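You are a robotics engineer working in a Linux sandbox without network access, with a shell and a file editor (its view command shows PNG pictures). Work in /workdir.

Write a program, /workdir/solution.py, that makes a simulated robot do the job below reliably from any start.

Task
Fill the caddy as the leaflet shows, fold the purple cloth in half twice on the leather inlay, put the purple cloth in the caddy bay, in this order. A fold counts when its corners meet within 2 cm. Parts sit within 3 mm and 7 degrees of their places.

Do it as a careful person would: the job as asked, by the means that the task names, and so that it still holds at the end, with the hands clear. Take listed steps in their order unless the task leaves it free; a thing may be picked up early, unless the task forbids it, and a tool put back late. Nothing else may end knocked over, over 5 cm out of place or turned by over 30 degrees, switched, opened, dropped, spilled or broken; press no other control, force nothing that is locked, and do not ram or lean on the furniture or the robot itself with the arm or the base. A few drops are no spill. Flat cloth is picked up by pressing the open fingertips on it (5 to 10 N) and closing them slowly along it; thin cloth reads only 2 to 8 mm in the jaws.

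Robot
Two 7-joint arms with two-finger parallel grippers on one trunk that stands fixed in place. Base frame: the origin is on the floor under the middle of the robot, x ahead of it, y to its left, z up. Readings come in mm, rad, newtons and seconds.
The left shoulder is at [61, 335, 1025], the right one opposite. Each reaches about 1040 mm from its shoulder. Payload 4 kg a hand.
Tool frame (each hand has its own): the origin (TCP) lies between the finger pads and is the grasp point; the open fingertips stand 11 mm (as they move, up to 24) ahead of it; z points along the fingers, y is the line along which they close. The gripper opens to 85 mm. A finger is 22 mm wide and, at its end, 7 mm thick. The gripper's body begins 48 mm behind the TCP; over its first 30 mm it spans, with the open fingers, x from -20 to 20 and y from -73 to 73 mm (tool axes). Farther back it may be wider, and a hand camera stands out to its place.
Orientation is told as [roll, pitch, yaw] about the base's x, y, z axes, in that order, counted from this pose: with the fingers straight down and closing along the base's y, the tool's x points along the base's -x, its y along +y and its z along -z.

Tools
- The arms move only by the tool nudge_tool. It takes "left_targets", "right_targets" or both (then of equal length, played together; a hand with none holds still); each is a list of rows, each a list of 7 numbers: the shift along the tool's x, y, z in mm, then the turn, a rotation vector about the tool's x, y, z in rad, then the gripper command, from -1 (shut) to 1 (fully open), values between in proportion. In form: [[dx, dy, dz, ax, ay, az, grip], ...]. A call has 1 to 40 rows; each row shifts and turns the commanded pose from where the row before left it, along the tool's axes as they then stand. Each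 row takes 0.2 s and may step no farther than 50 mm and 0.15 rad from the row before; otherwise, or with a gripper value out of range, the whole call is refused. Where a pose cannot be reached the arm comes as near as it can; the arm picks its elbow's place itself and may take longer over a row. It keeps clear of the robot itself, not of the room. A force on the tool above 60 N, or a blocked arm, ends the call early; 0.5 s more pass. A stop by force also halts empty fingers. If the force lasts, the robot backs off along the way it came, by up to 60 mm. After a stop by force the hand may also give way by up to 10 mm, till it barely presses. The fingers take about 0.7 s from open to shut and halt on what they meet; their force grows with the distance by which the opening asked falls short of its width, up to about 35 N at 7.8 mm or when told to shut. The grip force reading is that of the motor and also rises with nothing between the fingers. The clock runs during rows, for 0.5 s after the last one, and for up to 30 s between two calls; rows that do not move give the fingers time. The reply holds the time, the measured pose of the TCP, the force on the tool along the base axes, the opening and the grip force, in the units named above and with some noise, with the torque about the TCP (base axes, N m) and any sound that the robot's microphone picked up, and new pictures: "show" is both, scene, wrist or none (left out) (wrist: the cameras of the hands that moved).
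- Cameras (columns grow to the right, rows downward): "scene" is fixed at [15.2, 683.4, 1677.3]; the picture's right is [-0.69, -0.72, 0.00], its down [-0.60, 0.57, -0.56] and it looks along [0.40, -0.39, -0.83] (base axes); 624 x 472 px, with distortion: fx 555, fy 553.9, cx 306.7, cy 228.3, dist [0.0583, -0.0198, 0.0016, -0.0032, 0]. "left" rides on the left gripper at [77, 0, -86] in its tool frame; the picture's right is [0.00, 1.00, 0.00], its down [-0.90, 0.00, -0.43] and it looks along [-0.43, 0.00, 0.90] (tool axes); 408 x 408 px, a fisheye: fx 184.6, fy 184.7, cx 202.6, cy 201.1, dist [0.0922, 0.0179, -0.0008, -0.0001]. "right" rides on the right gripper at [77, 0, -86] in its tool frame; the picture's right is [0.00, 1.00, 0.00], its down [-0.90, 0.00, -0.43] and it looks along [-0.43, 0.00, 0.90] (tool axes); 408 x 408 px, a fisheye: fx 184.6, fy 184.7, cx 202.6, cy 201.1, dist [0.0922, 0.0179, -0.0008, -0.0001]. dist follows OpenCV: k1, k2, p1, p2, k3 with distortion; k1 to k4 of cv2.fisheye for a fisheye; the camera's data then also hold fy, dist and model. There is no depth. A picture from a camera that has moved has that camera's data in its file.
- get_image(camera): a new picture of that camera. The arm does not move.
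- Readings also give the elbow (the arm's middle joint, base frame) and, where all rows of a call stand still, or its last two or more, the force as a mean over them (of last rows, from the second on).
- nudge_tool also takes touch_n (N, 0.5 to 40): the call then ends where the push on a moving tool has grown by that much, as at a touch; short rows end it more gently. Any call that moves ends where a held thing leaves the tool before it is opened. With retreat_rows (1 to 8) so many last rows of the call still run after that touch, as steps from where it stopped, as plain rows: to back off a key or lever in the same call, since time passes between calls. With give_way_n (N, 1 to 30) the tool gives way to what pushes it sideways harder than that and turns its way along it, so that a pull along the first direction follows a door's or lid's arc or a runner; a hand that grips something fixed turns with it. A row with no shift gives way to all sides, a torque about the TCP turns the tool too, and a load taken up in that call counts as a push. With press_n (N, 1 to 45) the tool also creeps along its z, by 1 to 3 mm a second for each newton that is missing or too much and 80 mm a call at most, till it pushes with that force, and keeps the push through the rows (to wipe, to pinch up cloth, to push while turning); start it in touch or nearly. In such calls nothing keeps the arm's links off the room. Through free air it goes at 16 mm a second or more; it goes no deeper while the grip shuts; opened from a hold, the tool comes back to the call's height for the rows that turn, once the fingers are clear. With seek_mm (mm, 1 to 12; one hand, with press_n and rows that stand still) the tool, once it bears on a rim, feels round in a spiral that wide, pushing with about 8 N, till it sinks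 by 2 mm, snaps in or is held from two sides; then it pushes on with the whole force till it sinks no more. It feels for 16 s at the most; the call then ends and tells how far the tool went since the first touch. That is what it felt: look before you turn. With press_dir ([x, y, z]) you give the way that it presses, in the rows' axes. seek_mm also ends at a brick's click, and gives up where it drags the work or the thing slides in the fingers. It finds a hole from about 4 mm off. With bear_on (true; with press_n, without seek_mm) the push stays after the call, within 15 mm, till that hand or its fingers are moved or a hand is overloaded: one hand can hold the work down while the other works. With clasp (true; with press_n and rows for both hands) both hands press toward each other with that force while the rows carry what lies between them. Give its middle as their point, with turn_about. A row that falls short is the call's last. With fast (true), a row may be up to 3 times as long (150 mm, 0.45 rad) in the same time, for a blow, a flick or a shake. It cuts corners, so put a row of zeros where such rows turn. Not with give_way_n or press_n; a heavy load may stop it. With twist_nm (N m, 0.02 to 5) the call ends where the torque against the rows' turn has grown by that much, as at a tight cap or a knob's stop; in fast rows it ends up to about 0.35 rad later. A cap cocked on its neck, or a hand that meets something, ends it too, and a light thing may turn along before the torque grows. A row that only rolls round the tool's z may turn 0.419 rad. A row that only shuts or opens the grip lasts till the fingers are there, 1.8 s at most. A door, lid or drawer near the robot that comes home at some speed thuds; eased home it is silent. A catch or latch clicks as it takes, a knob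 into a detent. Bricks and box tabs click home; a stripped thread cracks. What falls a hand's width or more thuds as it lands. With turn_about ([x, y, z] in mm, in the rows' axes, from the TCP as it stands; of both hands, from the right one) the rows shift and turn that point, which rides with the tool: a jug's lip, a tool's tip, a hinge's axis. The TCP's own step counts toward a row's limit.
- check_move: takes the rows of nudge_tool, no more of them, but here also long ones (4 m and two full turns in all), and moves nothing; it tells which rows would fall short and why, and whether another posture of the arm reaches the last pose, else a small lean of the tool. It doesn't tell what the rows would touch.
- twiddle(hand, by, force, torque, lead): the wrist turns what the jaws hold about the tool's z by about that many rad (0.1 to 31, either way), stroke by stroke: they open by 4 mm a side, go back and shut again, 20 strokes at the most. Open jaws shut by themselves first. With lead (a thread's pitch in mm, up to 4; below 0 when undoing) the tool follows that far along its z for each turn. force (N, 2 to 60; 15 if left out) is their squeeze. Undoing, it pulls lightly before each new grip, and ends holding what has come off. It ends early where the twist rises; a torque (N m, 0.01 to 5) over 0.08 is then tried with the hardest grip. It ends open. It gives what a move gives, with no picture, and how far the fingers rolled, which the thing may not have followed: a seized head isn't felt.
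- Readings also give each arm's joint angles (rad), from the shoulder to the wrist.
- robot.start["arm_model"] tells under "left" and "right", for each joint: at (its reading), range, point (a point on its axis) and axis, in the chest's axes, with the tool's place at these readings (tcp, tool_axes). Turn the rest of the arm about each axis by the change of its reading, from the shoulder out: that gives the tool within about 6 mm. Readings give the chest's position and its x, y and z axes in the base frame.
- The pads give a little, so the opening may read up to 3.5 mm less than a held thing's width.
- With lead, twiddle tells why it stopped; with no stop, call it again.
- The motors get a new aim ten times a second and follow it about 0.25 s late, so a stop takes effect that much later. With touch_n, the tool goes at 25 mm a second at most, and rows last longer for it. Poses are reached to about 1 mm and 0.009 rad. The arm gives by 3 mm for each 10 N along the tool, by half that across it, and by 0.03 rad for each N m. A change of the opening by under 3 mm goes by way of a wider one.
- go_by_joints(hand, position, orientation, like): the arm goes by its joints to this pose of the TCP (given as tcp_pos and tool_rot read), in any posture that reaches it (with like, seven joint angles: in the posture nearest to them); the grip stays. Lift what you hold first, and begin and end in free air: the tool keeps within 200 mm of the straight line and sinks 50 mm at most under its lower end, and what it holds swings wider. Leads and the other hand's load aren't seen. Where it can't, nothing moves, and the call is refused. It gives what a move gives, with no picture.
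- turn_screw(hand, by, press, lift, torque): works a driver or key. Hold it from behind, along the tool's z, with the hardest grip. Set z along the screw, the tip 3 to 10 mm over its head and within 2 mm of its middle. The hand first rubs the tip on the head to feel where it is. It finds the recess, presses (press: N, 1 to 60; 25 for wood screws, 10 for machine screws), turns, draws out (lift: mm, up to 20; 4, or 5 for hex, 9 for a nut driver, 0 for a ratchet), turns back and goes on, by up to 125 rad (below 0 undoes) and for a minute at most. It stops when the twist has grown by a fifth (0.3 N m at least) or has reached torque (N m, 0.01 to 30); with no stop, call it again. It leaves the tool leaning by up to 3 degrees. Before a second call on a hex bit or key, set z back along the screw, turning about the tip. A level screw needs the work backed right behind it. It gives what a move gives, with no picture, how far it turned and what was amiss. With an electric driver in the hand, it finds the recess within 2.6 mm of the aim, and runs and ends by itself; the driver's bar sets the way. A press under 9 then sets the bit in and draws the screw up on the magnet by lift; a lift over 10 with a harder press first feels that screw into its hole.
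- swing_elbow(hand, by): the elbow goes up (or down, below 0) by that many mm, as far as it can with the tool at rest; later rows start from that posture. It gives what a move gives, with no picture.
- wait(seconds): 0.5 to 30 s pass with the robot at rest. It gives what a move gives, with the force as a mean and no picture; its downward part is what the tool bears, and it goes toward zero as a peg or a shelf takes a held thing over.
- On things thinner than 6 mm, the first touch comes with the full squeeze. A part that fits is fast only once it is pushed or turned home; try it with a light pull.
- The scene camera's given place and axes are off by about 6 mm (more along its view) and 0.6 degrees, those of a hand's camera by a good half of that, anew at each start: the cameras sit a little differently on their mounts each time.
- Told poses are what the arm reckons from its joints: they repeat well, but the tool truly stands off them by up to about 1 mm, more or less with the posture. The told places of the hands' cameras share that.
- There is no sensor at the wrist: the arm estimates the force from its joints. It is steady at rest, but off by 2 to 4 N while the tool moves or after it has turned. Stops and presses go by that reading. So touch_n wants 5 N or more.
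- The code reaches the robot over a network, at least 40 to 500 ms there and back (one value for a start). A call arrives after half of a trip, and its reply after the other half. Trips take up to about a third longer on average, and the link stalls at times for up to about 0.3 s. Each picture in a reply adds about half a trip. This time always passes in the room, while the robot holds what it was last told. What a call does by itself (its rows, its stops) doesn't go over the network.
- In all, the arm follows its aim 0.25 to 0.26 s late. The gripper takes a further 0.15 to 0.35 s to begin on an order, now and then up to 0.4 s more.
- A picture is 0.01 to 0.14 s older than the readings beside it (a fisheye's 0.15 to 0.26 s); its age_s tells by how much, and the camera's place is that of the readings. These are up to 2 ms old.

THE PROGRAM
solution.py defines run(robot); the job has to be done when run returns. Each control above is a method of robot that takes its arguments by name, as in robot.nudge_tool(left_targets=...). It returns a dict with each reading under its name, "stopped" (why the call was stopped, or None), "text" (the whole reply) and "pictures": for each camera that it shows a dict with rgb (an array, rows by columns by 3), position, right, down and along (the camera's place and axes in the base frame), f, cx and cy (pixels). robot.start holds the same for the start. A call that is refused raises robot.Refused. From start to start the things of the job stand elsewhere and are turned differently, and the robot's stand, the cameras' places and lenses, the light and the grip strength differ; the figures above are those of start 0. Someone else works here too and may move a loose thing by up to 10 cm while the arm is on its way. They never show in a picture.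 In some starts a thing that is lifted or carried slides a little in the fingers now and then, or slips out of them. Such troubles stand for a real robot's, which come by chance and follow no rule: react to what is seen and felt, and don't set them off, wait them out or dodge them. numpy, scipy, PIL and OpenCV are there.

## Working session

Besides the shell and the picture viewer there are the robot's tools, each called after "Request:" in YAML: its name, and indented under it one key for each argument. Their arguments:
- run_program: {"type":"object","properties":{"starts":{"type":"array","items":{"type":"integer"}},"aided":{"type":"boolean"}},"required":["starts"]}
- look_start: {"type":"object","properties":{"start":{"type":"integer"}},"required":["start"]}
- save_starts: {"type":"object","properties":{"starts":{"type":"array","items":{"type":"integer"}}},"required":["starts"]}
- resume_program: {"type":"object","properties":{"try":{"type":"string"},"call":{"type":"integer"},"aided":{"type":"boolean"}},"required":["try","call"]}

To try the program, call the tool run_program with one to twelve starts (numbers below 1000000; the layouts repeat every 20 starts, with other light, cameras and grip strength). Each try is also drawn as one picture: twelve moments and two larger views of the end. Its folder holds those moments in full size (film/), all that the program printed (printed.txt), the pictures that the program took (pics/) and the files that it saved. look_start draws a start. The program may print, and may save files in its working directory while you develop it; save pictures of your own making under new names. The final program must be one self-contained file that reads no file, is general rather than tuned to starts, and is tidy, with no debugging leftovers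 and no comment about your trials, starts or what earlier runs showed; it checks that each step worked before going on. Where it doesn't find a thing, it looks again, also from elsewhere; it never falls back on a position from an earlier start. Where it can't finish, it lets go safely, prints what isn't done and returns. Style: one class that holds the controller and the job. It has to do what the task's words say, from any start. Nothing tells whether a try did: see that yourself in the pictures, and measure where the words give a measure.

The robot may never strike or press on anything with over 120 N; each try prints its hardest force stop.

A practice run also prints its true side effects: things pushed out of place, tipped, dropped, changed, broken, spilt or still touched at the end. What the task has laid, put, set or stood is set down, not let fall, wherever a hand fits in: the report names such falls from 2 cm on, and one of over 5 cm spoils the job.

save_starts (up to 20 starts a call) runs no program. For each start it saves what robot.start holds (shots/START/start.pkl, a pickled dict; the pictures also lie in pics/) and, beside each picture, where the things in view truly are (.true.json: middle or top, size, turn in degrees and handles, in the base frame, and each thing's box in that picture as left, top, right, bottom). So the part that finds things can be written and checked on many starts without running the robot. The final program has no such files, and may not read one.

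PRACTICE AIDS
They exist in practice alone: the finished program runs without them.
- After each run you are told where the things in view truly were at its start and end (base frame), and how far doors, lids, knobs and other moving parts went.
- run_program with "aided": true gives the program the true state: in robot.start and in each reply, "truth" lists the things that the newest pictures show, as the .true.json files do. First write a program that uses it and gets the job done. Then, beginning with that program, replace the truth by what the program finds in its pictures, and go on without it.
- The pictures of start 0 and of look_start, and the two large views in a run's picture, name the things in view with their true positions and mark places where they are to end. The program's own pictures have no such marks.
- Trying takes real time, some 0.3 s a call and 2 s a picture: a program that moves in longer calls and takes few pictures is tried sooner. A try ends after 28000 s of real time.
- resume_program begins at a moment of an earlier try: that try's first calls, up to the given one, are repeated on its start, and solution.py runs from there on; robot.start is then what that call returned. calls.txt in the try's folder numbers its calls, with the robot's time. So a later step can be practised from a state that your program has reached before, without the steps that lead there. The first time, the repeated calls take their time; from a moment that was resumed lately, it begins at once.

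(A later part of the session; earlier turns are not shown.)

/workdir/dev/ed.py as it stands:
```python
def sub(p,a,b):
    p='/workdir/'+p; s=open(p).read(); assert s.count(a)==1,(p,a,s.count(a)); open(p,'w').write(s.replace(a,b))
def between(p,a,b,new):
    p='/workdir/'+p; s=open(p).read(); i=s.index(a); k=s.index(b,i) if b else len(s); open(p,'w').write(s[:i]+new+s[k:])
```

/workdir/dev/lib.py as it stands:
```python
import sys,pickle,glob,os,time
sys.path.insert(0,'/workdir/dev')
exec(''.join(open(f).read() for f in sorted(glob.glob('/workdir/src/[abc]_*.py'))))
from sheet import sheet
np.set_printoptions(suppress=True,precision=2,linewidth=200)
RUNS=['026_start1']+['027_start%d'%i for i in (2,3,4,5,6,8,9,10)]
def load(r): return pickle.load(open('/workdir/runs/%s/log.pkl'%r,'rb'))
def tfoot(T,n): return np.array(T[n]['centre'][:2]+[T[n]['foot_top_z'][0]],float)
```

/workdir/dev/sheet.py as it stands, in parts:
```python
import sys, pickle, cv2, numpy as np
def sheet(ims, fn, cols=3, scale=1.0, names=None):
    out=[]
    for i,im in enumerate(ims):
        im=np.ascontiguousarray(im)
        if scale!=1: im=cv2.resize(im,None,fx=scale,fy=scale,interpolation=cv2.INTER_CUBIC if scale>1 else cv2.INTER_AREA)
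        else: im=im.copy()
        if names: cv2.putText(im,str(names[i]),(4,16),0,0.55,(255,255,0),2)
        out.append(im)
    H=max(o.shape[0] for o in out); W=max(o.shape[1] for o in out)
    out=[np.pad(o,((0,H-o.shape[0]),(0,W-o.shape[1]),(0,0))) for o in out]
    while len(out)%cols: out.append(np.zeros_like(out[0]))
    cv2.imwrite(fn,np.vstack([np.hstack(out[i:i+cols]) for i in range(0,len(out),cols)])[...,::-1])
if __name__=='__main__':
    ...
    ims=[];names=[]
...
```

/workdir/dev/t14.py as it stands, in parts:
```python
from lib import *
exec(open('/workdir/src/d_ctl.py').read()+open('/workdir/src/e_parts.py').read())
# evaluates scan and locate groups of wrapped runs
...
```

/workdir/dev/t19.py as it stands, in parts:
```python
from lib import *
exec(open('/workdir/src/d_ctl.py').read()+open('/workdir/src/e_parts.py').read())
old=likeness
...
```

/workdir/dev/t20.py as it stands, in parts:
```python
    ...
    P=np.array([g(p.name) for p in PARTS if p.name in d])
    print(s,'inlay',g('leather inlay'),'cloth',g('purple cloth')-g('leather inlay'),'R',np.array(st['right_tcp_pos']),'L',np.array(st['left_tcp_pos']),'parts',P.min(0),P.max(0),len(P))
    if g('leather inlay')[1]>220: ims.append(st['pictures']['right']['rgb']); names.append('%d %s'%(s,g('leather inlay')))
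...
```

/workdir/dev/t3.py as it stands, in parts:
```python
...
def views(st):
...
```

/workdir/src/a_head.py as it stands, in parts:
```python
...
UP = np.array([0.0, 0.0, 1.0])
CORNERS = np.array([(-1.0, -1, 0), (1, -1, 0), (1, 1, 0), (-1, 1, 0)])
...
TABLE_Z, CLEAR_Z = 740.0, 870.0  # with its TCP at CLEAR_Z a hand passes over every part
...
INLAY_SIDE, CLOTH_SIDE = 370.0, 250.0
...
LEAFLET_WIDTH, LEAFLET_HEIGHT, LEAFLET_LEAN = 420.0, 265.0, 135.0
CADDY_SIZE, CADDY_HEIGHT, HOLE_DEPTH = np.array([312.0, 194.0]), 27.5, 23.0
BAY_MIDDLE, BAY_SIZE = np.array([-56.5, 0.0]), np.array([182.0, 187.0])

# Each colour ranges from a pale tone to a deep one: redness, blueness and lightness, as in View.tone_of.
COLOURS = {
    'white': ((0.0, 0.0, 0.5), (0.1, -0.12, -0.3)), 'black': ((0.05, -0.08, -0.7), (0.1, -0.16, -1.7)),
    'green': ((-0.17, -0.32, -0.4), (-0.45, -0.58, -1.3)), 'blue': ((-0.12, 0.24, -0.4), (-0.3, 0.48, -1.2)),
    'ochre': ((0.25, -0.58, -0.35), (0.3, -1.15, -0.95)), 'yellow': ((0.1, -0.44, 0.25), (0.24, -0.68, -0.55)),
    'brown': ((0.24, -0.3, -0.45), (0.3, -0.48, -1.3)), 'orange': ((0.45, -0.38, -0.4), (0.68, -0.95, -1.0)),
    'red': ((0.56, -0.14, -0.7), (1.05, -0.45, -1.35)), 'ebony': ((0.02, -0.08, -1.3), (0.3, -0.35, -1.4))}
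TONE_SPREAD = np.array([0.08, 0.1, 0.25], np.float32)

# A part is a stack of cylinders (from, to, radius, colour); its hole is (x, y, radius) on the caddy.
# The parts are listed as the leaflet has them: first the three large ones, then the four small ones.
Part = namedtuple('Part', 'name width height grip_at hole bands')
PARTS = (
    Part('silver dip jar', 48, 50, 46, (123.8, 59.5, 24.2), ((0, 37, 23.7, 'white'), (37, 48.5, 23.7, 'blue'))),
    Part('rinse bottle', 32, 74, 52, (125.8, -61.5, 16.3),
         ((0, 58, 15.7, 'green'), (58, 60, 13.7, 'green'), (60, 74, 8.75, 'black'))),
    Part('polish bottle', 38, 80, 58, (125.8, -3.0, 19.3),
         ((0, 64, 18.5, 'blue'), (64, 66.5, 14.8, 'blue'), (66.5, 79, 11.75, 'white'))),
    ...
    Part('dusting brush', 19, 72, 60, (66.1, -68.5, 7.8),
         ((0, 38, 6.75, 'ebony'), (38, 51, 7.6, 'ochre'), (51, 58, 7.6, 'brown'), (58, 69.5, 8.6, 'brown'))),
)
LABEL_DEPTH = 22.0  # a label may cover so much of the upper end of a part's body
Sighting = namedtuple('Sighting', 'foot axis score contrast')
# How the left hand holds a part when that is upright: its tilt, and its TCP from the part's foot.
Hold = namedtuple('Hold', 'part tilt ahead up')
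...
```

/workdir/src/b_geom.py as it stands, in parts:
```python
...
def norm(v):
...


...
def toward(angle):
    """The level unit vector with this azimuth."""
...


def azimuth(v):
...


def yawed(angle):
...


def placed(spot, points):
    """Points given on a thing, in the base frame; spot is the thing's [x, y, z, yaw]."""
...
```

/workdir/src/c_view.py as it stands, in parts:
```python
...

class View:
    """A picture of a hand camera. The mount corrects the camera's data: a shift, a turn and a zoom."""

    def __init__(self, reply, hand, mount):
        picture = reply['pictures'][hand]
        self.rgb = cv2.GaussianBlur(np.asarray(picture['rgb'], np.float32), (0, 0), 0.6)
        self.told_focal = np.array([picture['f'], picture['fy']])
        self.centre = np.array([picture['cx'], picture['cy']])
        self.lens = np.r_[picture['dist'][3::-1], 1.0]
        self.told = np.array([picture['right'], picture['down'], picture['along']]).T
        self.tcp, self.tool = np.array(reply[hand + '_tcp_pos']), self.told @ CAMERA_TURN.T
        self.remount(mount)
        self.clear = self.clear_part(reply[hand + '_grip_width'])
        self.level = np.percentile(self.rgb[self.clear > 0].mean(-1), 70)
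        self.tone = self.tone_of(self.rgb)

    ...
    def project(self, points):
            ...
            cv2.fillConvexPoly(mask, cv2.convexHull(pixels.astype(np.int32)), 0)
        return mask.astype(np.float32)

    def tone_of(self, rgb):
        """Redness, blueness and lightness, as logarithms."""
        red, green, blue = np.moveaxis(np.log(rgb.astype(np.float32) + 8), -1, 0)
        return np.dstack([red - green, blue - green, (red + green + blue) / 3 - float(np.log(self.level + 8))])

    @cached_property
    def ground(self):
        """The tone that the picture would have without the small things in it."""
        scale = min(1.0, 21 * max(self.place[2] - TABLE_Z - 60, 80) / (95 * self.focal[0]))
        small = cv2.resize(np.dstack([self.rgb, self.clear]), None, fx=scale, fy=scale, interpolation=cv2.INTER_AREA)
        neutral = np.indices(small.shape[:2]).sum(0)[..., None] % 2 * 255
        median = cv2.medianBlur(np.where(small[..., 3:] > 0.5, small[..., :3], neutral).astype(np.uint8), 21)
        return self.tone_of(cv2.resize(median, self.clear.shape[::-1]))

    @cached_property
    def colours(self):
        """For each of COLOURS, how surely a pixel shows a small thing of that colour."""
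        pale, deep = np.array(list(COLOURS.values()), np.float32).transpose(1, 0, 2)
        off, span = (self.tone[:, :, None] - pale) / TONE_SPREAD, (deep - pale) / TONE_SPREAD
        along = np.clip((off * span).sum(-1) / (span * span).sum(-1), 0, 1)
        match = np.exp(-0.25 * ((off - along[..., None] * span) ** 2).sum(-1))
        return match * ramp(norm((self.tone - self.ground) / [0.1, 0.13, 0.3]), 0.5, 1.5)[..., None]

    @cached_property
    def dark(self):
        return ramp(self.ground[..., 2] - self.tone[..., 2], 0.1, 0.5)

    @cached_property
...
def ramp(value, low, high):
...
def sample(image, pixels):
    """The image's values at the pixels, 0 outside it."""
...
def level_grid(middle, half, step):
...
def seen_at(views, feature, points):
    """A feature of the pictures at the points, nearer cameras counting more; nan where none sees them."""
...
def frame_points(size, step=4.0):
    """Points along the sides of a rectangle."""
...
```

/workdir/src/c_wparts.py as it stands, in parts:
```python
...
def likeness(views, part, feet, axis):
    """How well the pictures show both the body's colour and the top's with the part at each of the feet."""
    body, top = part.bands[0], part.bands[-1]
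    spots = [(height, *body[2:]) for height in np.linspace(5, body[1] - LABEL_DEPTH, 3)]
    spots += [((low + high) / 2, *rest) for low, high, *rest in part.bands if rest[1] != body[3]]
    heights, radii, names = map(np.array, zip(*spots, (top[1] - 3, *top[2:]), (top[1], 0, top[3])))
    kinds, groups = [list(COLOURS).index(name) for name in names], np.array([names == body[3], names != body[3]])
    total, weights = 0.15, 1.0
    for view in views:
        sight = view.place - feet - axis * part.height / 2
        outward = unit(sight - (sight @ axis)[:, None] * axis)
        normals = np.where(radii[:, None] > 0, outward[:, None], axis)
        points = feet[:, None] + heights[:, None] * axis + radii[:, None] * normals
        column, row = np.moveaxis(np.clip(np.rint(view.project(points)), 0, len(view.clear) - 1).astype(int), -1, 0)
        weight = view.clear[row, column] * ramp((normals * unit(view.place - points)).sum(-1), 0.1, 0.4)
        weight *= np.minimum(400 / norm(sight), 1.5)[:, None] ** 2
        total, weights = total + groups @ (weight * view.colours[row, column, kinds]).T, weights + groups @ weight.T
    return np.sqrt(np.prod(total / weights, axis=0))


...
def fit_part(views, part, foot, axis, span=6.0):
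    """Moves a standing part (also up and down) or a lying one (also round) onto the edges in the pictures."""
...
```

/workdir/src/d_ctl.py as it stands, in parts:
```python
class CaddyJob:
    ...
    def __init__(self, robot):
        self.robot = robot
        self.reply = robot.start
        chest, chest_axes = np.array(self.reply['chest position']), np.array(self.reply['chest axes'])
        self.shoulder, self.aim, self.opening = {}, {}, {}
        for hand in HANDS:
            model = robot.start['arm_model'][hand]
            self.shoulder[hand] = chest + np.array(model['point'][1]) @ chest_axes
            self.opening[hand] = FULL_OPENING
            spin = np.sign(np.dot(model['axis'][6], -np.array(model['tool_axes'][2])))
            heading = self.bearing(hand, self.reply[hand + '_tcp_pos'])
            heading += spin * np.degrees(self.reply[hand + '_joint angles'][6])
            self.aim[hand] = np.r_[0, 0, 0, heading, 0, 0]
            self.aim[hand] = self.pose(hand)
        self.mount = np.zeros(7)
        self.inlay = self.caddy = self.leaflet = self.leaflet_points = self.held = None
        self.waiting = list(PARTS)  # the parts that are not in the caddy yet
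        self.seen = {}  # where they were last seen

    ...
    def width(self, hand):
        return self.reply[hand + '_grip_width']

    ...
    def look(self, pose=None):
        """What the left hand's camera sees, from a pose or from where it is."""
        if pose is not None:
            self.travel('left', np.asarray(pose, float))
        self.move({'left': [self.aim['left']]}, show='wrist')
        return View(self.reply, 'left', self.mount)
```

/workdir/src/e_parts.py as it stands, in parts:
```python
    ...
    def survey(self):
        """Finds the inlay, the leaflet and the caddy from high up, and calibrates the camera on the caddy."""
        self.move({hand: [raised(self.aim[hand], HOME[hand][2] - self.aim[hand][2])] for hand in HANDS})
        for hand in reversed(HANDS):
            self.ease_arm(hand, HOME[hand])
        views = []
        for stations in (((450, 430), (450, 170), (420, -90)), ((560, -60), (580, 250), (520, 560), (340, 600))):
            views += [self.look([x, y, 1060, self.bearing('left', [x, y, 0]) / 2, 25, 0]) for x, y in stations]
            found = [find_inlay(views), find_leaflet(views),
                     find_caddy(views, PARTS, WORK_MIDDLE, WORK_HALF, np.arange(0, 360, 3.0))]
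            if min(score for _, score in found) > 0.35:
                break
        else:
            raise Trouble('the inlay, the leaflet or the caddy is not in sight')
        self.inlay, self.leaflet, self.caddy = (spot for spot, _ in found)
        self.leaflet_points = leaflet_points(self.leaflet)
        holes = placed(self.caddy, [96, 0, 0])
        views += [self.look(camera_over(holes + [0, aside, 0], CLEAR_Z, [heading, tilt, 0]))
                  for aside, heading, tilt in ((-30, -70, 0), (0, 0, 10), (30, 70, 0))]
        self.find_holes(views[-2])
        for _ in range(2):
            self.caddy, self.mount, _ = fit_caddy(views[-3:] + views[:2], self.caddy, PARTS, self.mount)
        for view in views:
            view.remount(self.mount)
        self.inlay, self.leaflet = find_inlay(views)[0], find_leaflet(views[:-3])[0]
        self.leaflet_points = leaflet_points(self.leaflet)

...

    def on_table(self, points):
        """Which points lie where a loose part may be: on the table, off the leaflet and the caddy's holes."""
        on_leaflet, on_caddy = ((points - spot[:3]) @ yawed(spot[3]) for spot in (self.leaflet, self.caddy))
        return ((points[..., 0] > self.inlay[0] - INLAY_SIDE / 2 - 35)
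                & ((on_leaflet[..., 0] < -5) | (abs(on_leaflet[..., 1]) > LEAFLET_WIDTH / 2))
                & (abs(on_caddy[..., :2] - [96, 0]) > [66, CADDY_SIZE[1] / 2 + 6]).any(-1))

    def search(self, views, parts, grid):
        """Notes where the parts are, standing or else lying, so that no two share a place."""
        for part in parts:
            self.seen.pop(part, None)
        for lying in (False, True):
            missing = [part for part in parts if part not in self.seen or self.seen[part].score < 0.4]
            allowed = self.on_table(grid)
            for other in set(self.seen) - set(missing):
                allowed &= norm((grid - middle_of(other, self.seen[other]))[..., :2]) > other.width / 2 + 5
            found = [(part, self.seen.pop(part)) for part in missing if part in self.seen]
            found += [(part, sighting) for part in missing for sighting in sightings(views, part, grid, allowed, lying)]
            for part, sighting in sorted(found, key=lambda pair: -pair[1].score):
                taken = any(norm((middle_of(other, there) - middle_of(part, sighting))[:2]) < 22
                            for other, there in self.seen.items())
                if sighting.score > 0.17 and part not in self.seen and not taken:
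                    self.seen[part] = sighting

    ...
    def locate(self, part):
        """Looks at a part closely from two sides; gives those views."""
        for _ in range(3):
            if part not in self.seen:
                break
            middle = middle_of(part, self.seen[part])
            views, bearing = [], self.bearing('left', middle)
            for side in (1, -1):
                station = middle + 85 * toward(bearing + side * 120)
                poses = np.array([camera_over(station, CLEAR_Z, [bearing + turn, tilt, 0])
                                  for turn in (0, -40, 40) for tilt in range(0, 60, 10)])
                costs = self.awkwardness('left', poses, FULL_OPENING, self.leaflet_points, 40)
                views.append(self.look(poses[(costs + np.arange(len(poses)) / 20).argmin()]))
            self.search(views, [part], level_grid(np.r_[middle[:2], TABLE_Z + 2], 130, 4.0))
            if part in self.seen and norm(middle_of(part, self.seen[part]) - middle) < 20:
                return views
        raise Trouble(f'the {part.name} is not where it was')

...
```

View /workdir/v/a.png

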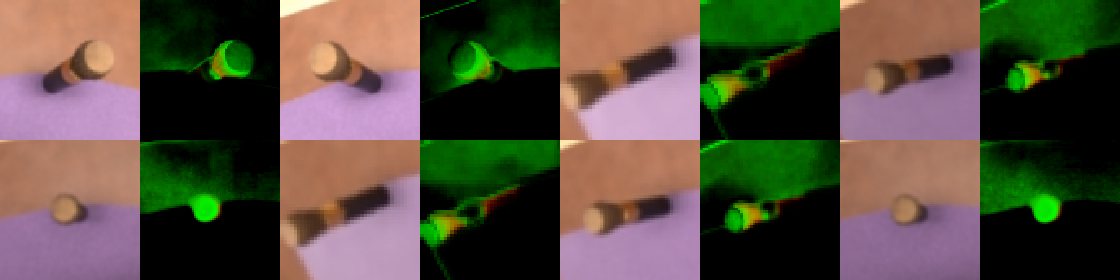

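```bash
cd /workdir/dev; python - <<'E'
from ed import *
between('src/a_head.py',"# Each colour ranges","# A part is a stack",'''# Each colour ranges from a pale tone to a deep one: redness, blueness and lightness, as in View.tone_of.
# Glossy black takes its hue from what it mirrors.
COLOURS = {
    'white': ((0.0, 0.0, 0.5), (0.1, -0.12, -0.3)), 'black': ((0.05, -0.08, -0.7), (0.1, -0.16, -1.7)),
    'green': ((-0.17, -0.32, -0.4), (-0.45, -0.58, -1.3)), 'blue': ((-0.12, 0.24, -0.4), (-0.3, 0.48, -1.2)),
    'ochre': ((0.25, -0.58, -0.35), (0.3, -1.15, -0.95)), 'yellow': ((0.1, -0.44, 0.25), (0.24, -0.68, -0.55)),
    'brown': ((0.24, -0.3, -0.3), (0.3, -0.45, -1.3)), 'orange': ((0.45, -0.38, -0.4), (0.68, -0.95, -1.0)),
    'red': ((0.56, -0.14, -0.7), (1.05, -0.45, -1.35)), 'glossy': ((0.2, -0.1, -1.25), (0.2, -0.1, -1.7)),
    'brass': ((0.42, -0.4, -0.4), (0.25, -0.9, -0.6))}
TONE_SPREADS = np.array([(0.2, 0.3, 0.2) if name == 'glossy' else (0.08, 0.1, 0.25) for name in COLOURS], np.float32)

''')
sub('src/a_head.py',"(0, 38, 6.75, 'ebony'), (38, 51, 7.6, 'ochre')","(0, 38, 6.75, 'glossy'), (38, 51, 7.6, 'brass')")
sub('src/c_view.py',"/ TONE_SPREAD, (deep - pale) / TONE_SPREAD","/ TONE_SPREADS, (deep - pale) / TONE_SPREADS")
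c='src/c_wparts.py'
sub(c,'''"""How well the pictures show both the body's colour and the top's with the part at each of the feet."""''','''"""How well the pictures show all the part's colours with the part at each of the feet."""''')
between(c,"    body, top = part.bands[0]","    total, weights = 0.15",'''    body, top = part.bands[0], part.bands[-1]
    spots = [(height, *body[2:]) for height in np.linspace(5, body[1] - LABEL_DEPTH, 3)] + [(top[1], 0, top[3])]
    spots += [(low + (high - low) * share, radius, name)
              for low, high, radius, name in part.bands if name != body[3] for share in (0.4, 0.7)]
    heights, radii, names = map(np.array, zip(*spots))
    kinds, groups = [list(COLOURS).index(name) for name in names], np.unique(names)[:, None] == names
''')
sub(c,"return np.sqrt(np.prod(total / weights, axis=0))","return np.prod(total / weights, axis=0) ** (1 / len(groups))")
between('src/e_parts.py',"    def on_table","    def search",'''    def on_table(self, points):
        """Which points lie where a loose part may be: on the table or in the bay, and not under the leaflet."""
        on_leaflet, on_caddy = ((points - spot[:3]) @ yawed(spot[3]) for spot in (self.leaflet, self.caddy))
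        return ((points[..., 0] > self.inlay[0] - INLAY_SIDE / 2 - 35)
                & ((on_leaflet[..., 0] < -5) | (abs(on_leaflet[..., 1]) > LEAFLET_WIDTH / 2))
                & ((abs(on_caddy[..., :2]) > CADDY_SIZE / 2 + 6).any(-1)
                   | (abs(on_caddy[..., :2] - BAY_MIDDLE) < BAY_SIZE / 2 - 7).all(-1)))

''')
E
python t13.py 033_start135 dust 165 215 | cut -c1-40; cat > t21.py <<'E'
from lib import *
run='033_start135'; L=load(run); st=pickle.load(open('/workdir/runs/%s/state.pkl'%run,'rb')); p=PARTS[6]
for t,r in L:
  if 165<r['n']<186 and p.name in r['T']:
    v=View(r,'left',st['mount']); b=tfoot(r['T'],p.name); o=toward(azimuth(v.place-b))
    print(r['n'],sample(v.tone,v.project(np.array([b+44*UP+o*7.6,b+62*UP+o*8]))).ravel())
E
python t21.py; python t19.py; python t14.py 033_start135 033_start139 033_start140 031_start134 031_start137| cut -c1-300
```

```text
166 move/locate/ [0.49] [ 0.31  0.25 -1.
169 move/locate/ [0.52] [ 0.29  0.26 -1.
181 move/scan/fi [0.47] [ 0.37  0.1  -1.
183 move/scan/fi [0.45] [ 0.34  0.13 -1.
185 move/scan/fi [0.25] [ 0.32 -0.23 -0.
210 move/scan/fi [0.42] [ 0.39  0.12 -1.
212 move/scan/fi [0.52] [ 0.33  0.14 -1.
214 move/scan/fi [0.26] [ 0.31 -0.23 -0.
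166 [ 0.46 -0.21 -0.55  0.36 -0.28 -1.08]
169 [ 0.47 -0.22 -0.55  0.32 -0.28 -0.83]
175 [0. 0. 0. 0. 0. 0.]
177 [ 0.43 -0.36 -0.67  0.    0.    0.  ]
179 [0. 0. 0. 0. 0. 0.]
181 [ 0.48 -0.59 -0.71  0.39 -0.35 -1.14]
183 [ 0.5  -0.45 -0.89  0.37 -0.32 -1.17]
185 [ 0.34 -0.04 -1.12  0.32 -0.23 -0.9 ]
   030_start31 rins [0.2  0.04 0.28 0.07 0.37 0.24]
new [0.73 0.05 0.64 0.56 0.49 0.62] [1.45 0.28 1.2  1.6  1.03 1.07] [0.2  0.   0.02 0.04 0.2  0.11]
033_start135 scan sil 0.88/0.46/0.00 rin 0.55/0.04/0.00 pol 0.83/0.15/0.00 rou 0.81/0.08/0.00 wax 0.75/0.16/0.00 swa 0.55/0.23/0.00 dus 0.77/0.35/0.00
     close sil 0.85/0.04/0.21 rin 0.44/0.02/0.10 pol 0.79/0.05/0.24 rou 0.59/0.05/0.06 wax 0.69/0.13/0.10 swa 0.56/0.13/0.35 dus 0.78/0.10/0.16 wax -1.00/0.00/0.25!! swa -1.00/0.00/0.22!! wax -1.00/0.00/0.34!! swa -1.00/0.00/0.19!!
033_start139 scan sil 0.63/0.12/0.00 rin 0.25/0.04/0.00!! pol 0.61/0.14/0.00 rou 0.44/0.06/0.00 wax 0.96/0.12/0.00 swa 0.60/0.05/0.00 dus 0.78/0.19/0.00
     close sil 0.56/0.05/0.21 rin 0.23/0.03/0.06!! pol 0.62/0.05/0.14 rou 0.34/0.07/0.13 wax 0.97/0.04/0.18 swa 0.67/0.10/0.08 dus 0.80/0.07/0.11
033_start140 scan sil 0.62/0.06/0.00 rin 0.86/0.06/0.00 pol 0.76/0.08/0.00 rou 0.22/0.09/0.00!! wax 0.36/0.12/0.00 swa 0.50/0.18/0.00 dus 1.13/0.21/0.00
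     close sil 0.54/0.04/0.05 rin 0.79/0.09/0.24 pol 0.52/0.36/0.08 rou 0.18/0.05/0.17!! wax 0.33/0.10/0.25 swa 0.25/0.06/0.19!! dus 1.11/0.08/0.10
031_start134 scan sil 0.76/0.05/0.00 rin 0.54/0.05/0.00 pol 0.82/0.09/0.00 rou 0.90/0.08/0.00 wax 0.76/0.09/0.00 swa 0.72/0.28/0.00 dus 1.02/0.24/0.00
     close sil 0.83/0.00/0.20 rin 0.48/0.04/0.12 pol 0.85/0.24/0.09 rou 0.72/0.04/0.10 rou 0.59/0.05/0.06 rou 0.73/0.03/0.09 rou 0.72/0.04/0.08 rou 0.68/0.04/0.03 rou 0.73/0.03/0.10 rou 0.74/0.04/0.10 wax 0.58/0.07/0.12 swa 0.68/0.13/0.15 dus 0.78/0.09/0.07
031_start137 scan sil 0.73/0.14/0.00 rin 0.82/0.06/0.00 pol 0.93/0.28/0.00 rou 0.93/0.05/0.00 wax 1.35/0.15/0.00 swa 0.69/0.15/0.00 dus 1.17/0.18/0.00
     close sil 0.67/0.20/0.17 rin 0.91/0.06/0.16 pol 0.85/0.11/0.14 rou 0.50/0.02/0.04 wax 1.45/0.06/0.16 swa 0.55/0.12/0.07 dus 0.97/0.09/0.08
```

```bash
cd /workdir/dev; cat > t22.py <<'E'
from lib import *
ims=[]
for run in ['030_start31','031_start134','031_start136','031_start137']+['033_start%d'%i for i in (133,135,138,139,140,147)]:
    L=load(run); st=pickle.load(open('/workdir/runs/%s/state.pkl'%run,'rb'))
    V=[View(r,'left',st['mount']) for t,r in L if 'scan' in t][:6]
    def tone(pts):
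        o=[]
        for v in V:
            px=v.project(pts); ok=sample(v.clear,px)>.99; o.append(sample(v.tone,px)[ok])
        return np.median(np.vstack(o),0)
    I=st['inlay'][:3]; T=L[10][1]['T']
    print(run,'wood',tone(level_grid(I+[0,-430,0],[100,60],10).reshape(-1,3)),'tray',tone(level_grid(I+[0,-275,4],[140,45],10).reshape(-1,3)),'inlay',tone(placed(st['inlay'],frame_points([340,340]))),'cloth',tone(level_grid(np.array(T['purple cloth']['centre']),80,10).reshape(-1,3)),'lev',np.round([v.level for v in V[:3]]))
    if run[-3:] in('139','140'):
      for nm in (('rinse',) if run[-3:]=='139' else ('rouge','wax','swab')):
        p=[q for q in PARTS if q.name.startswith(nm)][0]; k=0
        for t,r in L:
            if 'locate' not in t or p.name not in r['T']: continue
            v=View(r,'left',st['mount']); b=tfoot(r['T'],p.name)
            if norm((v.place-b)[:2])>100 or b[1]>I[1]+190 or k==2: continue
            k+=1; u=v.project(b+[0,0,35]); h=45; x0,y0=np.clip(u-h,0,408-2*h).astype(int)
            kk=[list(COLOURS).index(p.bands[i][3]) for i in (0,-1)]
            e=np.dstack([v.colours[...,kk[0]],v.colours[...,kk[1]],(1-v.clear)*.6])*255
            for a in (v.rgb,e): ims.append(cv2.resize(a[y0:y0+2*h,x0:x0+2*h].astype(np.uint8),(180,180),interpolation=cv2.INTER_NEAREST))
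            print('    ',nm,sample(v.tone,v.project(b+np.array([12*UP+toward(azimuth(v.place-b))*p.bands[0][2],UP*p.height]))).ravel())
sheet(ims,'/workdir/v/a.png',8)
E
python t22.py
```

```text
030_start31 wood [ 0.17 -0.31 -0.08] tray [-0.   -0.05  0.22] inlay [ 0.31 -0.23 -0.48] cloth [ 0.17  0.31 -0.1 ] lev [120. 143. 146.]
031_start134 wood [ 0.19 -0.35 -0.2 ] tray [ 0.01 -0.08  0.18] inlay [ 0.29 -0.21 -0.44] cloth [ 0.18  0.27 -0.03] lev [142. 149. 160.]
031_start136 wood [ 0.21 -0.35 -0.14] tray [ 0.02 -0.07  0.19] inlay [ 0.29 -0.24 -0.45] cloth [ 0.16  0.28 -0.12] lev [173. 172. 189.]
031_start137 wood [ 0.18 -0.31 -0.1 ] tray [ 0.   -0.05  0.22] inlay [ 0.3  -0.23 -0.44] cloth [ 0.16  0.27 -0.04] lev [164. 194. 196.]
033_start133 wood [ 0.23 -0.33 -0.11] tray [ 0.04 -0.07  0.12] inlay [ 0.35 -0.26 -0.52] cloth [ 0.22  0.27 -0.15] lev [144. 171. 182.]
033_start135 wood [ 0.27 -0.34 -0.16] tray [ 0.02 -0.04  0.19] inlay [ 0.39 -0.26 -0.45] cloth [ 0.24  0.27 -0.02] lev [179. 208. 209.]
033_start138 wood [ 0.22 -0.35 -0.13] tray [ 0.   -0.07  0.23] inlay [ 0.32 -0.26 -0.42] cloth [ 0.21  0.26 -0.04] lev [166. 171. 188.]
033_start139 wood [ 0.18 -0.32 -0.15] tray [-0.01 -0.04  0.19] inlay [ 0.29 -0.22 -0.43] cloth [ 0.17  0.3  -0.05] lev [138. 157. 156.]
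     rinse [-0.13 -0.05 -0.92  0.01 -0.01 -0.38]
     rinse [-0.25 -0.11 -0.81  0.03 -0.01 -0.52]
033_start140 wood [ 0.32 -0.44 -0.11] tray [ 0.12 -0.15  0.24] inlay [ 0.4  -0.31 -0.48] cloth [ 0.29  0.22 -0.16] lev [125. 136. 145.]
     rouge [ 0.93 -0.15 -0.88  0.24 -0.46  0.4 ]
     rouge [ 0.91  0.09 -0.95  0.26 -0.58  0.29]
     wax [ 0.38 -0.04 -0.23  0.11 -0.1  -0.52]
     wax [ 0.38 -0.08 -0.07  0.1  -0.1  -0.28]
     swab [ 0.28 -0.71  0.02  0.13 -0.14  0.44]
     swab [ 0.29 -0.86 -0.26  0.14 -0.16  0.38]
033_start147 wood [ 0.22 -0.35 -0.16] tray [ 0.02 -0.06  0.25] inlay [ 0.32 -0.26 -0.45] cloth [ 0.19  0.25 -0.03] lev [138. 157. 174.]
```

View /workdir/v/a.png

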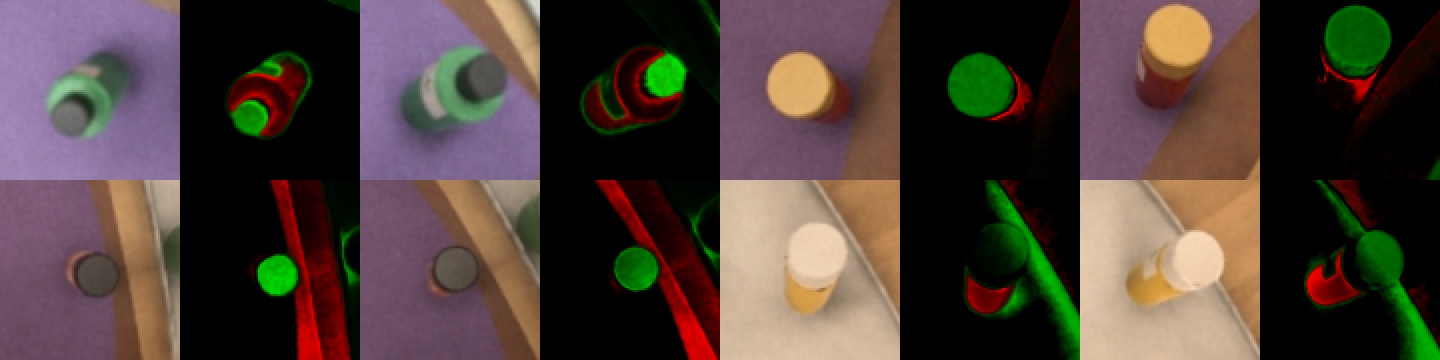

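```bash
cd /workdir/dev; cat > t23.py <<'E'
from lib import *
for run in ['030_start31','031_start134','031_start136','031_start137']+['033_start%d'%i for i in (133,135,138,139,140,147)]:
    L=load(run); o=[]
    for t,r in L[:3]:
        v=View(r,'left',np.zeros(7)); a=v.tone[v.clear>0]; 
        o.append(np.median(a[:,:2],0))
    a=np.vstack([View(r,'left',np.zeros(7)).tone[v.clear>0] for t,r in L[:3]])
    b=a[(a[:,2]>-0.25)]; b=b[b[:,1]<np.percentile(b[:,1],50)]
    print(run,*o,np.median(a[:,:2],0),np.median(b[:,:2],0))
E
python t23.py
```

```text
030_start31 [ 0.15 -0.19] [ 0.17 -0.23] [ 0.18 -0.29] [ 0.17 -0.24] [ 0.17 -0.32]
031_start134 [ 0.13 -0.19] [ 0.18 -0.24] [ 0.18 -0.32] [ 0.17 -0.25] [ 0.17 -0.32]
031_start136 [ 0.13 -0.2 ] [ 0.18 -0.25] [ 0.18 -0.32] [ 0.16 -0.26] [ 0.18 -0.33]
031_start137 [ 0.15 -0.19] [ 0.19 -0.25] [ 0.18 -0.3 ] [ 0.18 -0.25] [ 0.18 -0.33]
033_start133 [ 0.2  -0.22] [ 0.22 -0.26] [ 0.23 -0.32] [ 0.22 -0.27] [ 0.22 -0.35]
033_start135 [ 0.25 -0.24] [ 0.27 -0.28] [ 0.28 -0.33] [ 0.26 -0.29] [ 0.26 -0.34]
033_start138 [ 0.17 -0.24] [ 0.22 -0.27] [ 0.21 -0.33] [ 0.2  -0.28] [ 0.2  -0.35]
033_start139 [ 0.12 -0.18] [ 0.16 -0.2 ] [ 0.18 -0.29] [ 0.16 -0.22] [ 0.16 -0.3 ]
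033_start140 [ 0.28 -0.31] [ 0.3  -0.34] [ 0.31 -0.42] [ 0.29 -0.36] [ 0.3  -0.43]
033_start147 [ 0.2  -0.23] [ 0.22 -0.27] [ 0.22 -0.34] [ 0.21 -0.29] [ 0.21 -0.35]
```

```bash
cd /workdir/dev; python - <<'E'
from ed import *
c='src/c_view.py'
between(c,"class View:","        picture = reply",'''class View:
    """A picture of the left hand's camera, corrected by its mount (a shift, a turn, a zoom) and its colour cast."""

    def __init__(self, reply, mount, cast):
''')
sub(c,"reply['pictures'][hand]","reply['pictures']['left']")
sub(c,"reply[hand + '_tcp_pos']","reply['left_tcp_pos']")
sub(c,"reply[hand + '_grip_width']","reply['left_grip_width']")
sub(c,"""        self.level = np.percentile(self.rgb[self.clear > 0].mean(-1), 70)
""","""        self.neutral = np.float32([*cast, np.log(np.percentile(self.rgb[self.clear > 0].mean(-1), 70) + 8)])
""")
sub(c,"(red + green + blue) / 3 - float(np.log(self.level + 8))])","(red + green + blue) / 3]) - self.neutral")
between(c,"        pale, deep = np.array","    @cached_property\n    def dark",'''        pale, deep = np.array(list(COLOURS.values()), np.float32).transpose(1, 0, 2)
        span, match = (deep - pale) / TONE_SPREADS, 0.0
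        glow = ramp(self.ground[..., 1:2], -0.25, 0.25) * np.float32(CLOTH_GLOW)
        for tone in (self.tone, self.tone - glow):
            off = (tone[:, :, None] - pale) / TONE_SPREADS
            along = np.clip((off * span).sum(-1) / (span * span).sum(-1), 0, 1)
            match = np.maximum(match, np.exp(-0.25 * ((off - along[..., None] * span) ** 2).sum(-1)))
        return match * ramp(norm((self.tone - self.ground) / [0.1, 0.13, 0.3]), 0.5, 1.5)[..., None]

''')
sub('src/a_head.py',"for name in COLOURS], np.float32)\n","""for name in COLOURS], np.float32)
ROOM_HUE = np.array([0.2, -0.25])  # redness and blueness of the whole workplace, without a colour cast
CLOTH_GLOW = (0.05, 0.38, 0.0)  # what the cloth adds to the tone of a side that is lit from it
""")
d='src/d_ctl.py'
sub(d,"self.mount = np.zeros(7)","self.mount, self.cast = np.zeros(7), np.zeros(2)")
sub(d,"View(self.reply, 'left', self.mount)","View(self.reply, self.mount, self.cast)")
e='src/e_parts.py'
sub(e,"""        views = []
        for stations in (((450""","""        view, views = self.look([450, 170, 1060, -10, 25, 0]), []
        self.cast = np.median(view.tone[view.clear > 0, :2], 0) - ROOM_HUE
        for stations in (((450""")
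sub(e,"(((450, 430), (450, 170), (420, -90)), ((560, -60), (580, 250), (520, 560), (340, 600)))","(((450, 170), (420, -90), (450, 430)), ((380, 480), (560, 400), (580, 150), (520, -60)))")
sub(e,"views[-3:] + views[:2]","views[-3:] + views[:3:2]")
import re,glob
for f in glob.glob('t1[3-9].py')+glob.glob('t2[0-9].py'):
    s=open(f).read(); s=re.sub(r"View\((\w+),'left',st\['mount'\]\)",r"View(\1,st['mount'],castof(run))",s); open(f,'w').write(s)
open('lib.py','a').write('''
import functools
@functools.cache
def castof(run):
    st=pickle.load(open('/workdir/runs/%s/state.pkl'%run,'rb'))
    if 'cast' in st: return st['cast']
    v=View(load(run)[1][1],np.zeros(7),np.zeros(2)); return np.median(v.tone[v.clear>0,:2],0)-ROOM_HUE
''')
E
python t14.py 033_start135 033_start139 033_start140 031_start136 033_start138 033_start147 030_start31| cut -c1-200
```

```text
033_start135 scan sil 1.02/0.08/0.00 rin 0.66/0.08/0.00 pol 0.77/0.16/0.00 rou 0.82/0.21/0.00 wax 0.96/0.14/0.00 swa 0.68/0.19/0.00 dus 1.00/0.35/0.00
     close sil 1.01/0.03/0.27 rin 0.55/0.26/0.08 pol 0.93/0.19/0.20 rou 0.64/0.05/0.09 wax 0.86/0.12/0.08 swa 0.75/0.12/0.22 dus 0.91/0.09/0.16 wax -1.00/0.00/0.00!! swa -1.00/0.03/0.11!! wax -1.00/0.
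033_start139 scan sil 0.77/0.13/0.00 rin 0.44/0.06/0.00 pol 0.57/0.16/0.00 rou 0.80/0.06/0.00 wax 1.06/0.14/0.00 swa 0.56/0.12/0.00 dus 0.90/0.21/0.00
     close sil 0.58/0.19/0.29 rin 0.39/0.06/0.07 pol 0.57/0.08/0.12 rou 0.81/0.10/0.14 wax 1.08/0.07/0.24 swa 0.64/0.13/0.11 dus 0.94/0.10/0.19
033_start140 scan sil 0.73/0.07/0.00 rin 0.98/0.06/0.00 pol 1.02/0.04/0.00 rou 0.78/0.10/0.00 wax 0.73/0.06/0.00 swa 0.67/0.23/0.00 dus 1.08/0.22/0.00
     close sil 0.65/0.07/0.07 rin 0.82/0.14/0.26 pol 0.91/0.40/0.33 rou 0.74/0.05/0.15 wax 0.83/0.05/0.18 swa 0.39/0.17/0.23 dus 0.96/0.05/0.08
031_start136 scan sil 0.75/0.17/0.00 rin 0.63/0.06/0.00 pol 0.81/0.05/0.00 rou 0.92/0.05/0.00 wax 1.02/0.15/0.00 swa 0.56/0.20/0.00 dus 1.11/0.21/0.00
     close sil 0.58/0.18/0.08 rin 0.40/0.01/0.09 pol 0.87/0.08/0.19 rou 0.84/0.07/0.06 wax 0.77/0.03/0.14 swa 0.29/0.08/0.72!! dus 1.05/0.10/0.09
033_start138 scan sil 1.04/0.10/0.00 rin 1.07/0.07/0.00 pol 1.03/0.18/0.00 rou 0.93/0.08/0.00 wax 1.37/0.16/0.00 swa 1.27/0.22/0.00 dus 1.28/0.28/0.00
     close sil 0.88/0.06/0.42 rin 0.79/0.05/0.12 pol 1.16/0.07/0.31 rou 0.79/0.00/0.19 wax 1.71/0.07/0.15 swa 0.79/0.21/0.17 dus 1.14/0.04/0.16
033_start147 scan sil 0.74/0.13/0.00 rin 0.94/0.03/0.00 pol 0.95/0.06/0.00 rou 0.71/0.13/0.00 wax 1.14/0.18/0.00 swa 0.93/0.12/0.00 dus 1.03/0.22/0.00
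     close sil 0.84/0.21/0.23 rin 0.91/0.05/0.14 pol 1.11/0.02/0.15 rou 0.64/0.07/0.09 wax 0.96/0.10/0.16 swa 0.61/0.10/0.26 dus 1.19/0.03/0.09
030_start31 scan sil 0.92/0.08/0.00 rin 0.64/0.05/0.00 pol 0.90/0.06/0.00 rou 0.73/0.06/0.00 wax 0.69/0.10/0.00 swa 0.60/0.16/0.00 dus 0.74/0.22/0.00
     close sil 0.43/0.20/0.23 rin 0.41/0.02/0.13 rin 0.34/0.01/0.06 pol 0.82/0.02/0.15 rou 0.84/0.04/0.09 wax 0.68/0.11/0.15 swa 0.44/0.11/0.15 dus 0.97/0.08/0.12
```

```bash
cd /workdir/dev; python - <<'E'
from ed import *
sub('src/c_view.py',"ramp(self.ground[..., 1:2], -0.25, 0.25)","ramp(self.ground[..., 1:2], -0.05, 0.25)")
e='src/e_parts.py'
sub(e,"""            self.search(views, [part], level_grid(np.r_[middle[:2], TABLE_Z + 2], 130, 4.0))
""","""            self.seen[part] = fit_part(views, part, *self.seen[part][:2])
            if self.seen[part].score < 0.22:
                self.search(views, [part], level_grid(np.r_[middle[:2], TABLE_Z + 2], 130, 4.0))
""")
E
python t14.py 031_start136 033_start139 033_start140 | cut -c1-200; cd ..; sed -n '/def locate/,/not where/p' src/e_parts.py
```

```text
031_start136 scan sil 0.75/0.17/0.00 rin 0.63/0.04/0.00 pol 0.81/0.05/0.00 rou 0.87/0.05/0.00 wax 1.02/0.15/0.00 swa 0.52/0.19/0.00 dus 1.11/0.21/0.00
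     close sil 0.58/0.18/0.08 rin 0.40/0.01/0.09 pol 0.87/0.08/0.19 rou 0.77/0.08/0.05 wax 0.77/0.03/0.14 swa 0.35/0.07/0.21 dus 1.05/0.11/0.08
033_start139 scan sil 0.76/0.13/0.00 rin 0.44/0.03/0.00 pol 0.57/0.16/0.00 rou 0.80/0.05/0.00 wax 1.02/0.14/0.00 swa 0.56/0.18/0.00 dus 0.88/0.21/0.00
     close sil 0.58/0.05/0.29 rin 0.39/0.06/0.06 pol 0.57/0.08/0.12 rou 0.82/0.10/0.12 wax 1.07/0.07/0.24 swa 0.64/0.13/0.11 dus 0.90/0.10/0.19
033_start140 scan sil 0.72/0.11/0.00 rin 0.95/0.06/0.00 pol 1.02/0.04/0.00 rou 0.78/0.11/0.00 wax 0.73/0.13/0.00 swa 0.63/0.23/0.00 dus 1.06/0.22/0.00
     close sil 0.65/0.07/0.07 rin 0.82/0.13/0.24 pol 0.91/0.40/0.33 rou 0.73/0.05/0.17 wax 0.83/0.05/0.18 swa 0.39/0.14/0.27 dus 0.87/0.11/0.08
    def locate(self, part):
        """Looks at a part closely from two sides; gives those views."""
        for _ in range(3):
            if part not in self.seen:
                break
            middle = middle_of(part, self.seen[part])
            views, bearing = [], self.bearing('left', middle)
            for side in (1, -1):
                station = middle + 85 * toward(bearing + side * 120)
                poses = np.array([camera_over(station, CLEAR_Z, [bearing + turn, tilt, 0])
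                                  for turn in (0, -40, 40) for tilt in range(0, 60, 10)])
                costs = self.awkwardness('left', poses, FULL_OPENING, self.leaflet_points, 40)
                views.append(self.look(poses[(costs + np.arange(len(poses)) / 20).argmin()]))
            self.seen[part] = fit_part(views, part, *self.seen[part][:2])
            if self.seen[part].score < 0.22:
                self.search(views, [part], level_grid(np.r_[middle[:2], TABLE_Z + 2], 130, 4.0))
            if part in self.seen and norm(middle_of(part, self.seen[part]) - middle) < 20:
                return views
        raise Trouble(f'the {part.name} is not where it was')
```

```bash
cd /workdir/dev; python - <<'E'
from ed import *
sub('src/e_parts.py',"fit_part(views, part, *self.seen[part][:2])","fit_part(views, part, *self.seen[part][:2], 10.0)")
E
cat > ../src/c_xcloth.py <<'E'


# ---------------------------------------------------------------- the cloth

def find_cloth(view, middle, z):
    """The four straight sides that fit the largest purple patch at the height z, or None without one."""
    grid = level_grid(np.r_[middle[:2], z], 300, 1.5)
    purple = np.nan_to_num(seen_at([view], 'purple', grid)) > 0.5
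    patches, _ = cv2.findContours(cv2.morphologyEx(purple.astype(np.uint8), cv2.MORPH_OPEN, np.ones((3, 3))),
                                  cv2.RETR_EXTERNAL, cv2.CHAIN_APPROX_NONE)
    patch = max(patches, key=cv2.contourArea, default=None)
    if patch is None or cv2.contourArea(patch) < 1000:
        return None
    border = grid[patch[:, 0, 1], patch[:, 0, 0]]
    centre, size, yaw = cv2.minAreaRect(border[:, :2].astype(np.float32))
    spot, half = np.r_[centre, z, yaw], np.array(size) / 2
    local = ((border - spot[:3]) @ yawed(yaw))[:, :2] / half
    lines = []
    for way in ((0, -1), (1, 0), (0, 1), (-1, 0)):
        along = abs(local @ way[::-1])
        side = border[(local @ way > along) & (along < 0.9), :2]
        if len(side) < 10:
            return None
        dx, dy, x, y = cv2.fitLine(side.astype(np.float32), cv2.DIST_HUBER, 2.0, 0.01, 0.01)[:, 0]
        lines.append(np.cross([x, y, 1.0], [x + dx, y + dy, 1.0]))
    meets = np.cross(np.roll(lines, 1, 0), lines)
    corners = meets / meets[:, 2:] * [1, 1, z]
    outside = [cv2.pointPolygonTest(corners[:, :2].astype(np.float32), tuple(point[:2]), True) for point in border[::2]]
    return Outline(corners, np.abs(outside).max(), border)
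E
python - <<'E'
from ed import *
sub('src/a_head.py',"# How the left hand holds","# The cloth from above: its corners, anticlockwise, how far its border strays from them, and that border.\nOutline = namedtuple('Outline', 'corners stray border')\n# How the left hand holds")
E
cat > t24.py <<'E'
from lib import *
ims=[]
for run in ['030_start31','031_start134','031_start136','031_start137']+['033_start%d'%i for i in (133,138,139,140,147)]:
    L=load(run); st=pickle.load(open('/workdir/runs/%s/state.pkl'%run,'rb')); r=L[-1][1]
    v=View(r,st['mount'],castof(run)); t0=time.time(); o=find_cloth(v,st['inlay'],741.5); C=np.array(r['T']['purple cloth']['own_corners'])
    d=o.corners[:,None]-C[None]; k=norm(d).argmin(1)
    print(run,d[range(4),k,:2].ravel().round(1),'stray %.1f'%o.stray,'%.2f'%(time.time()-t0))
    g=level_grid(st['inlay'][:3]+UP,240,1.5); im=sample(v.rgb,v.project(g)).astype(np.uint8)
    f=lambda p:np.rint((p[...,:2]-g[0,0,:2])/1.5)[...,::-1].astype(np.int32)
    cv2.polylines(im,[f(o.corners)],True,(255,255,0)); 
    for c in f(C): cv2.circle(im,tuple(map(int,c)),2,(0,255,0),-1)
    ims.append(im[::-1,::-1])
sheet(ims,'/workdir/v/a.png',5,.85)
E
python t24.py
```

```text
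030_start31 [ 0.3 -3.9  2.6 -4.9  5.  -1.6 10.2 -0.3] stray 51.5 0.04
031_start134 [ 5.   1.2 -1.1 -5.8  5.5 -3.   8.2 -0.2] stray 7.4 0.04
031_start136 [-0.4 -5.4  3.  -5.8  6.4 -1.7  7.6 -0.9] stray 11.0 0.03
031_start137 [ 5.6  1.5  1.5 -3.8  4.9 -3.   9.2  0.2] stray 7.3 0.03
033_start133 [ 0.4 -5.1  3.3 -4.8  8.8 -3.6  6.5  0. ] stray 16.8 0.03
033_start138 [ 4.6  2.3 -0.2 -4.2  4.9 -4.1  9.7  1.8] stray 8.1 0.03
033_start139 [ 7.   2.9  1.9 -3.9  4.5 -3.3  8.9  0.5] stray 25.5 0.03
033_start140 [ 2.2 -3.2  3.8 -4.9  3.9 -1.8 19.4  0.5] stray 63.7 0.03
033_start147 [ 6.1  1.1 -0.1 -5.2  6.  -5.5  8.9 -1.7] stray 6.9 0.03
```

View /workdir/v/a.png

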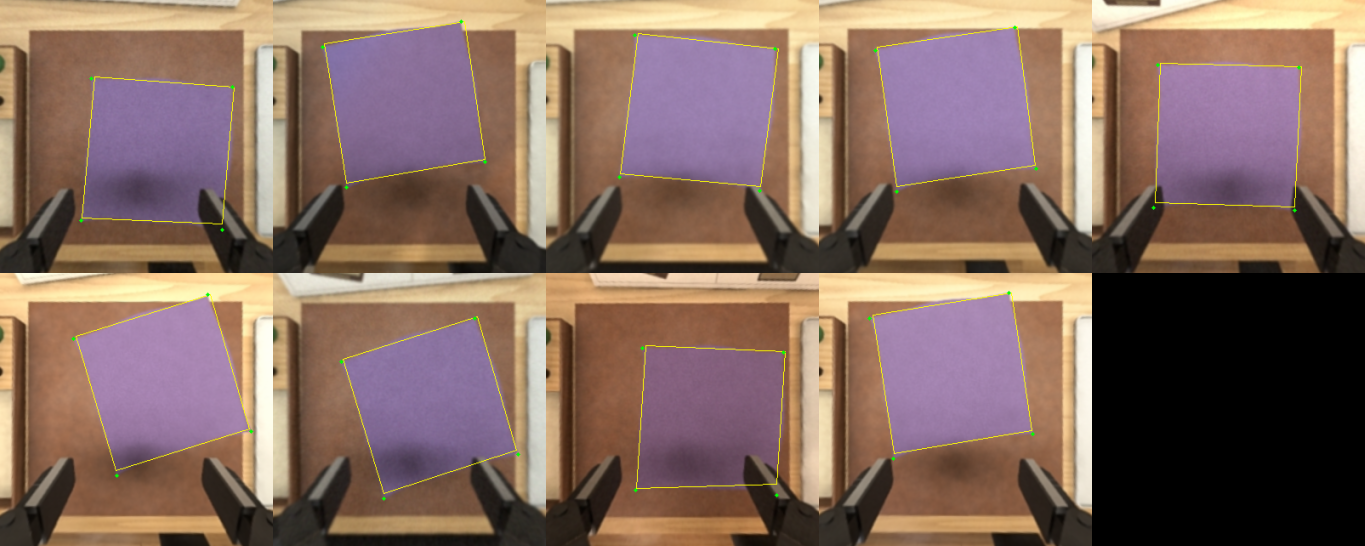

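```bash
cd /workdir/dev; cat > ../src/c_xcloth.py <<'E'


# ---------------------------------------------------------------- the cloth

def find_cloth(view, middle, z):
    """The outline of the largest purple patch at the height z, or None without one."""
    grid = level_grid(np.r_[middle[:2], z], 320, 1.0)
    purple = (np.nan_to_num(seen_at([view], 'purple', grid)) > 0.5).astype(np.uint8)
    patches, _ = cv2.findContours(cv2.morphologyEx(purple, cv2.MORPH_OPEN, np.ones((3, 3))),
                                  cv2.RETR_EXTERNAL, cv2.CHAIN_APPROX_NONE)
    patch = max(patches, key=cv2.contourArea, default=None)
    if patch is None or cv2.contourArea(patch) < 2500:
        return None
    border = grid[patch[:, 0, 1], patch[:, 0, 0]]
    yaw = cv2.minAreaRect(border[:, :2].astype(np.float32))[2]
    outward = border @ yawed(yaw) @ CORNERS.T
    weights = np.exp((outward - outward.max(0)) / 1.5)
    return Outline((weights / weights.sum(0)).T @ border, border, cv2.contourArea(patch))
E
python - <<'E'
from ed import *
between('src/a_head.py',"# The cloth from above","# How the left hand holds","Outline = namedtuple('Outline', 'corners border area')  # the cloth from above; its corners go anticlockwise\n")
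sub('dev/t24.py',"'stray %.1f'%o.stray","o.area")
E
python t24.py
```

```text
030_start31 [-2.4  1.5 -1.2 -1.7  2.2 -2.1  8.7 41.6] 58401.5 0.13
031_start134 [ 1.9  2.  -4.8  2.4 -0.8 -1.1  2.6 -0.8] 61661.5 0.10
031_start136 [-1.5  1.3 -1.4 -1.9  2.2 -2.  19.8 -1.4] 61791.0 0.08
031_start137 [ 2.4  3.1 -3.2  2.8  0.3 -1.2  3.  -1. ] 61996.0 0.06
033_start133 [ -2.2   1.6  -1.3  -2.1   5.9 -24.5   4.4  14.6] 60415.0 0.06
033_start138 [ 2.9  3.6 -4.8  2.2 -0.8 -2.6  3.7 -0.5] 61503.5 0.07
033_start139 [ 2.6  5.7 -3.   1.6 -0.9 -1.9  3.9 -1.6] 60738.5 0.07
033_start140 [-0.4  2.  -0.  -1.   2.9 -2.7 52.  -0.5] 57568.0 0.06
033_start147 [ 2.7  1.2 -3.2  1.2  0.2 -3.1  3.8 -2.4] 61573.5 0.06
```

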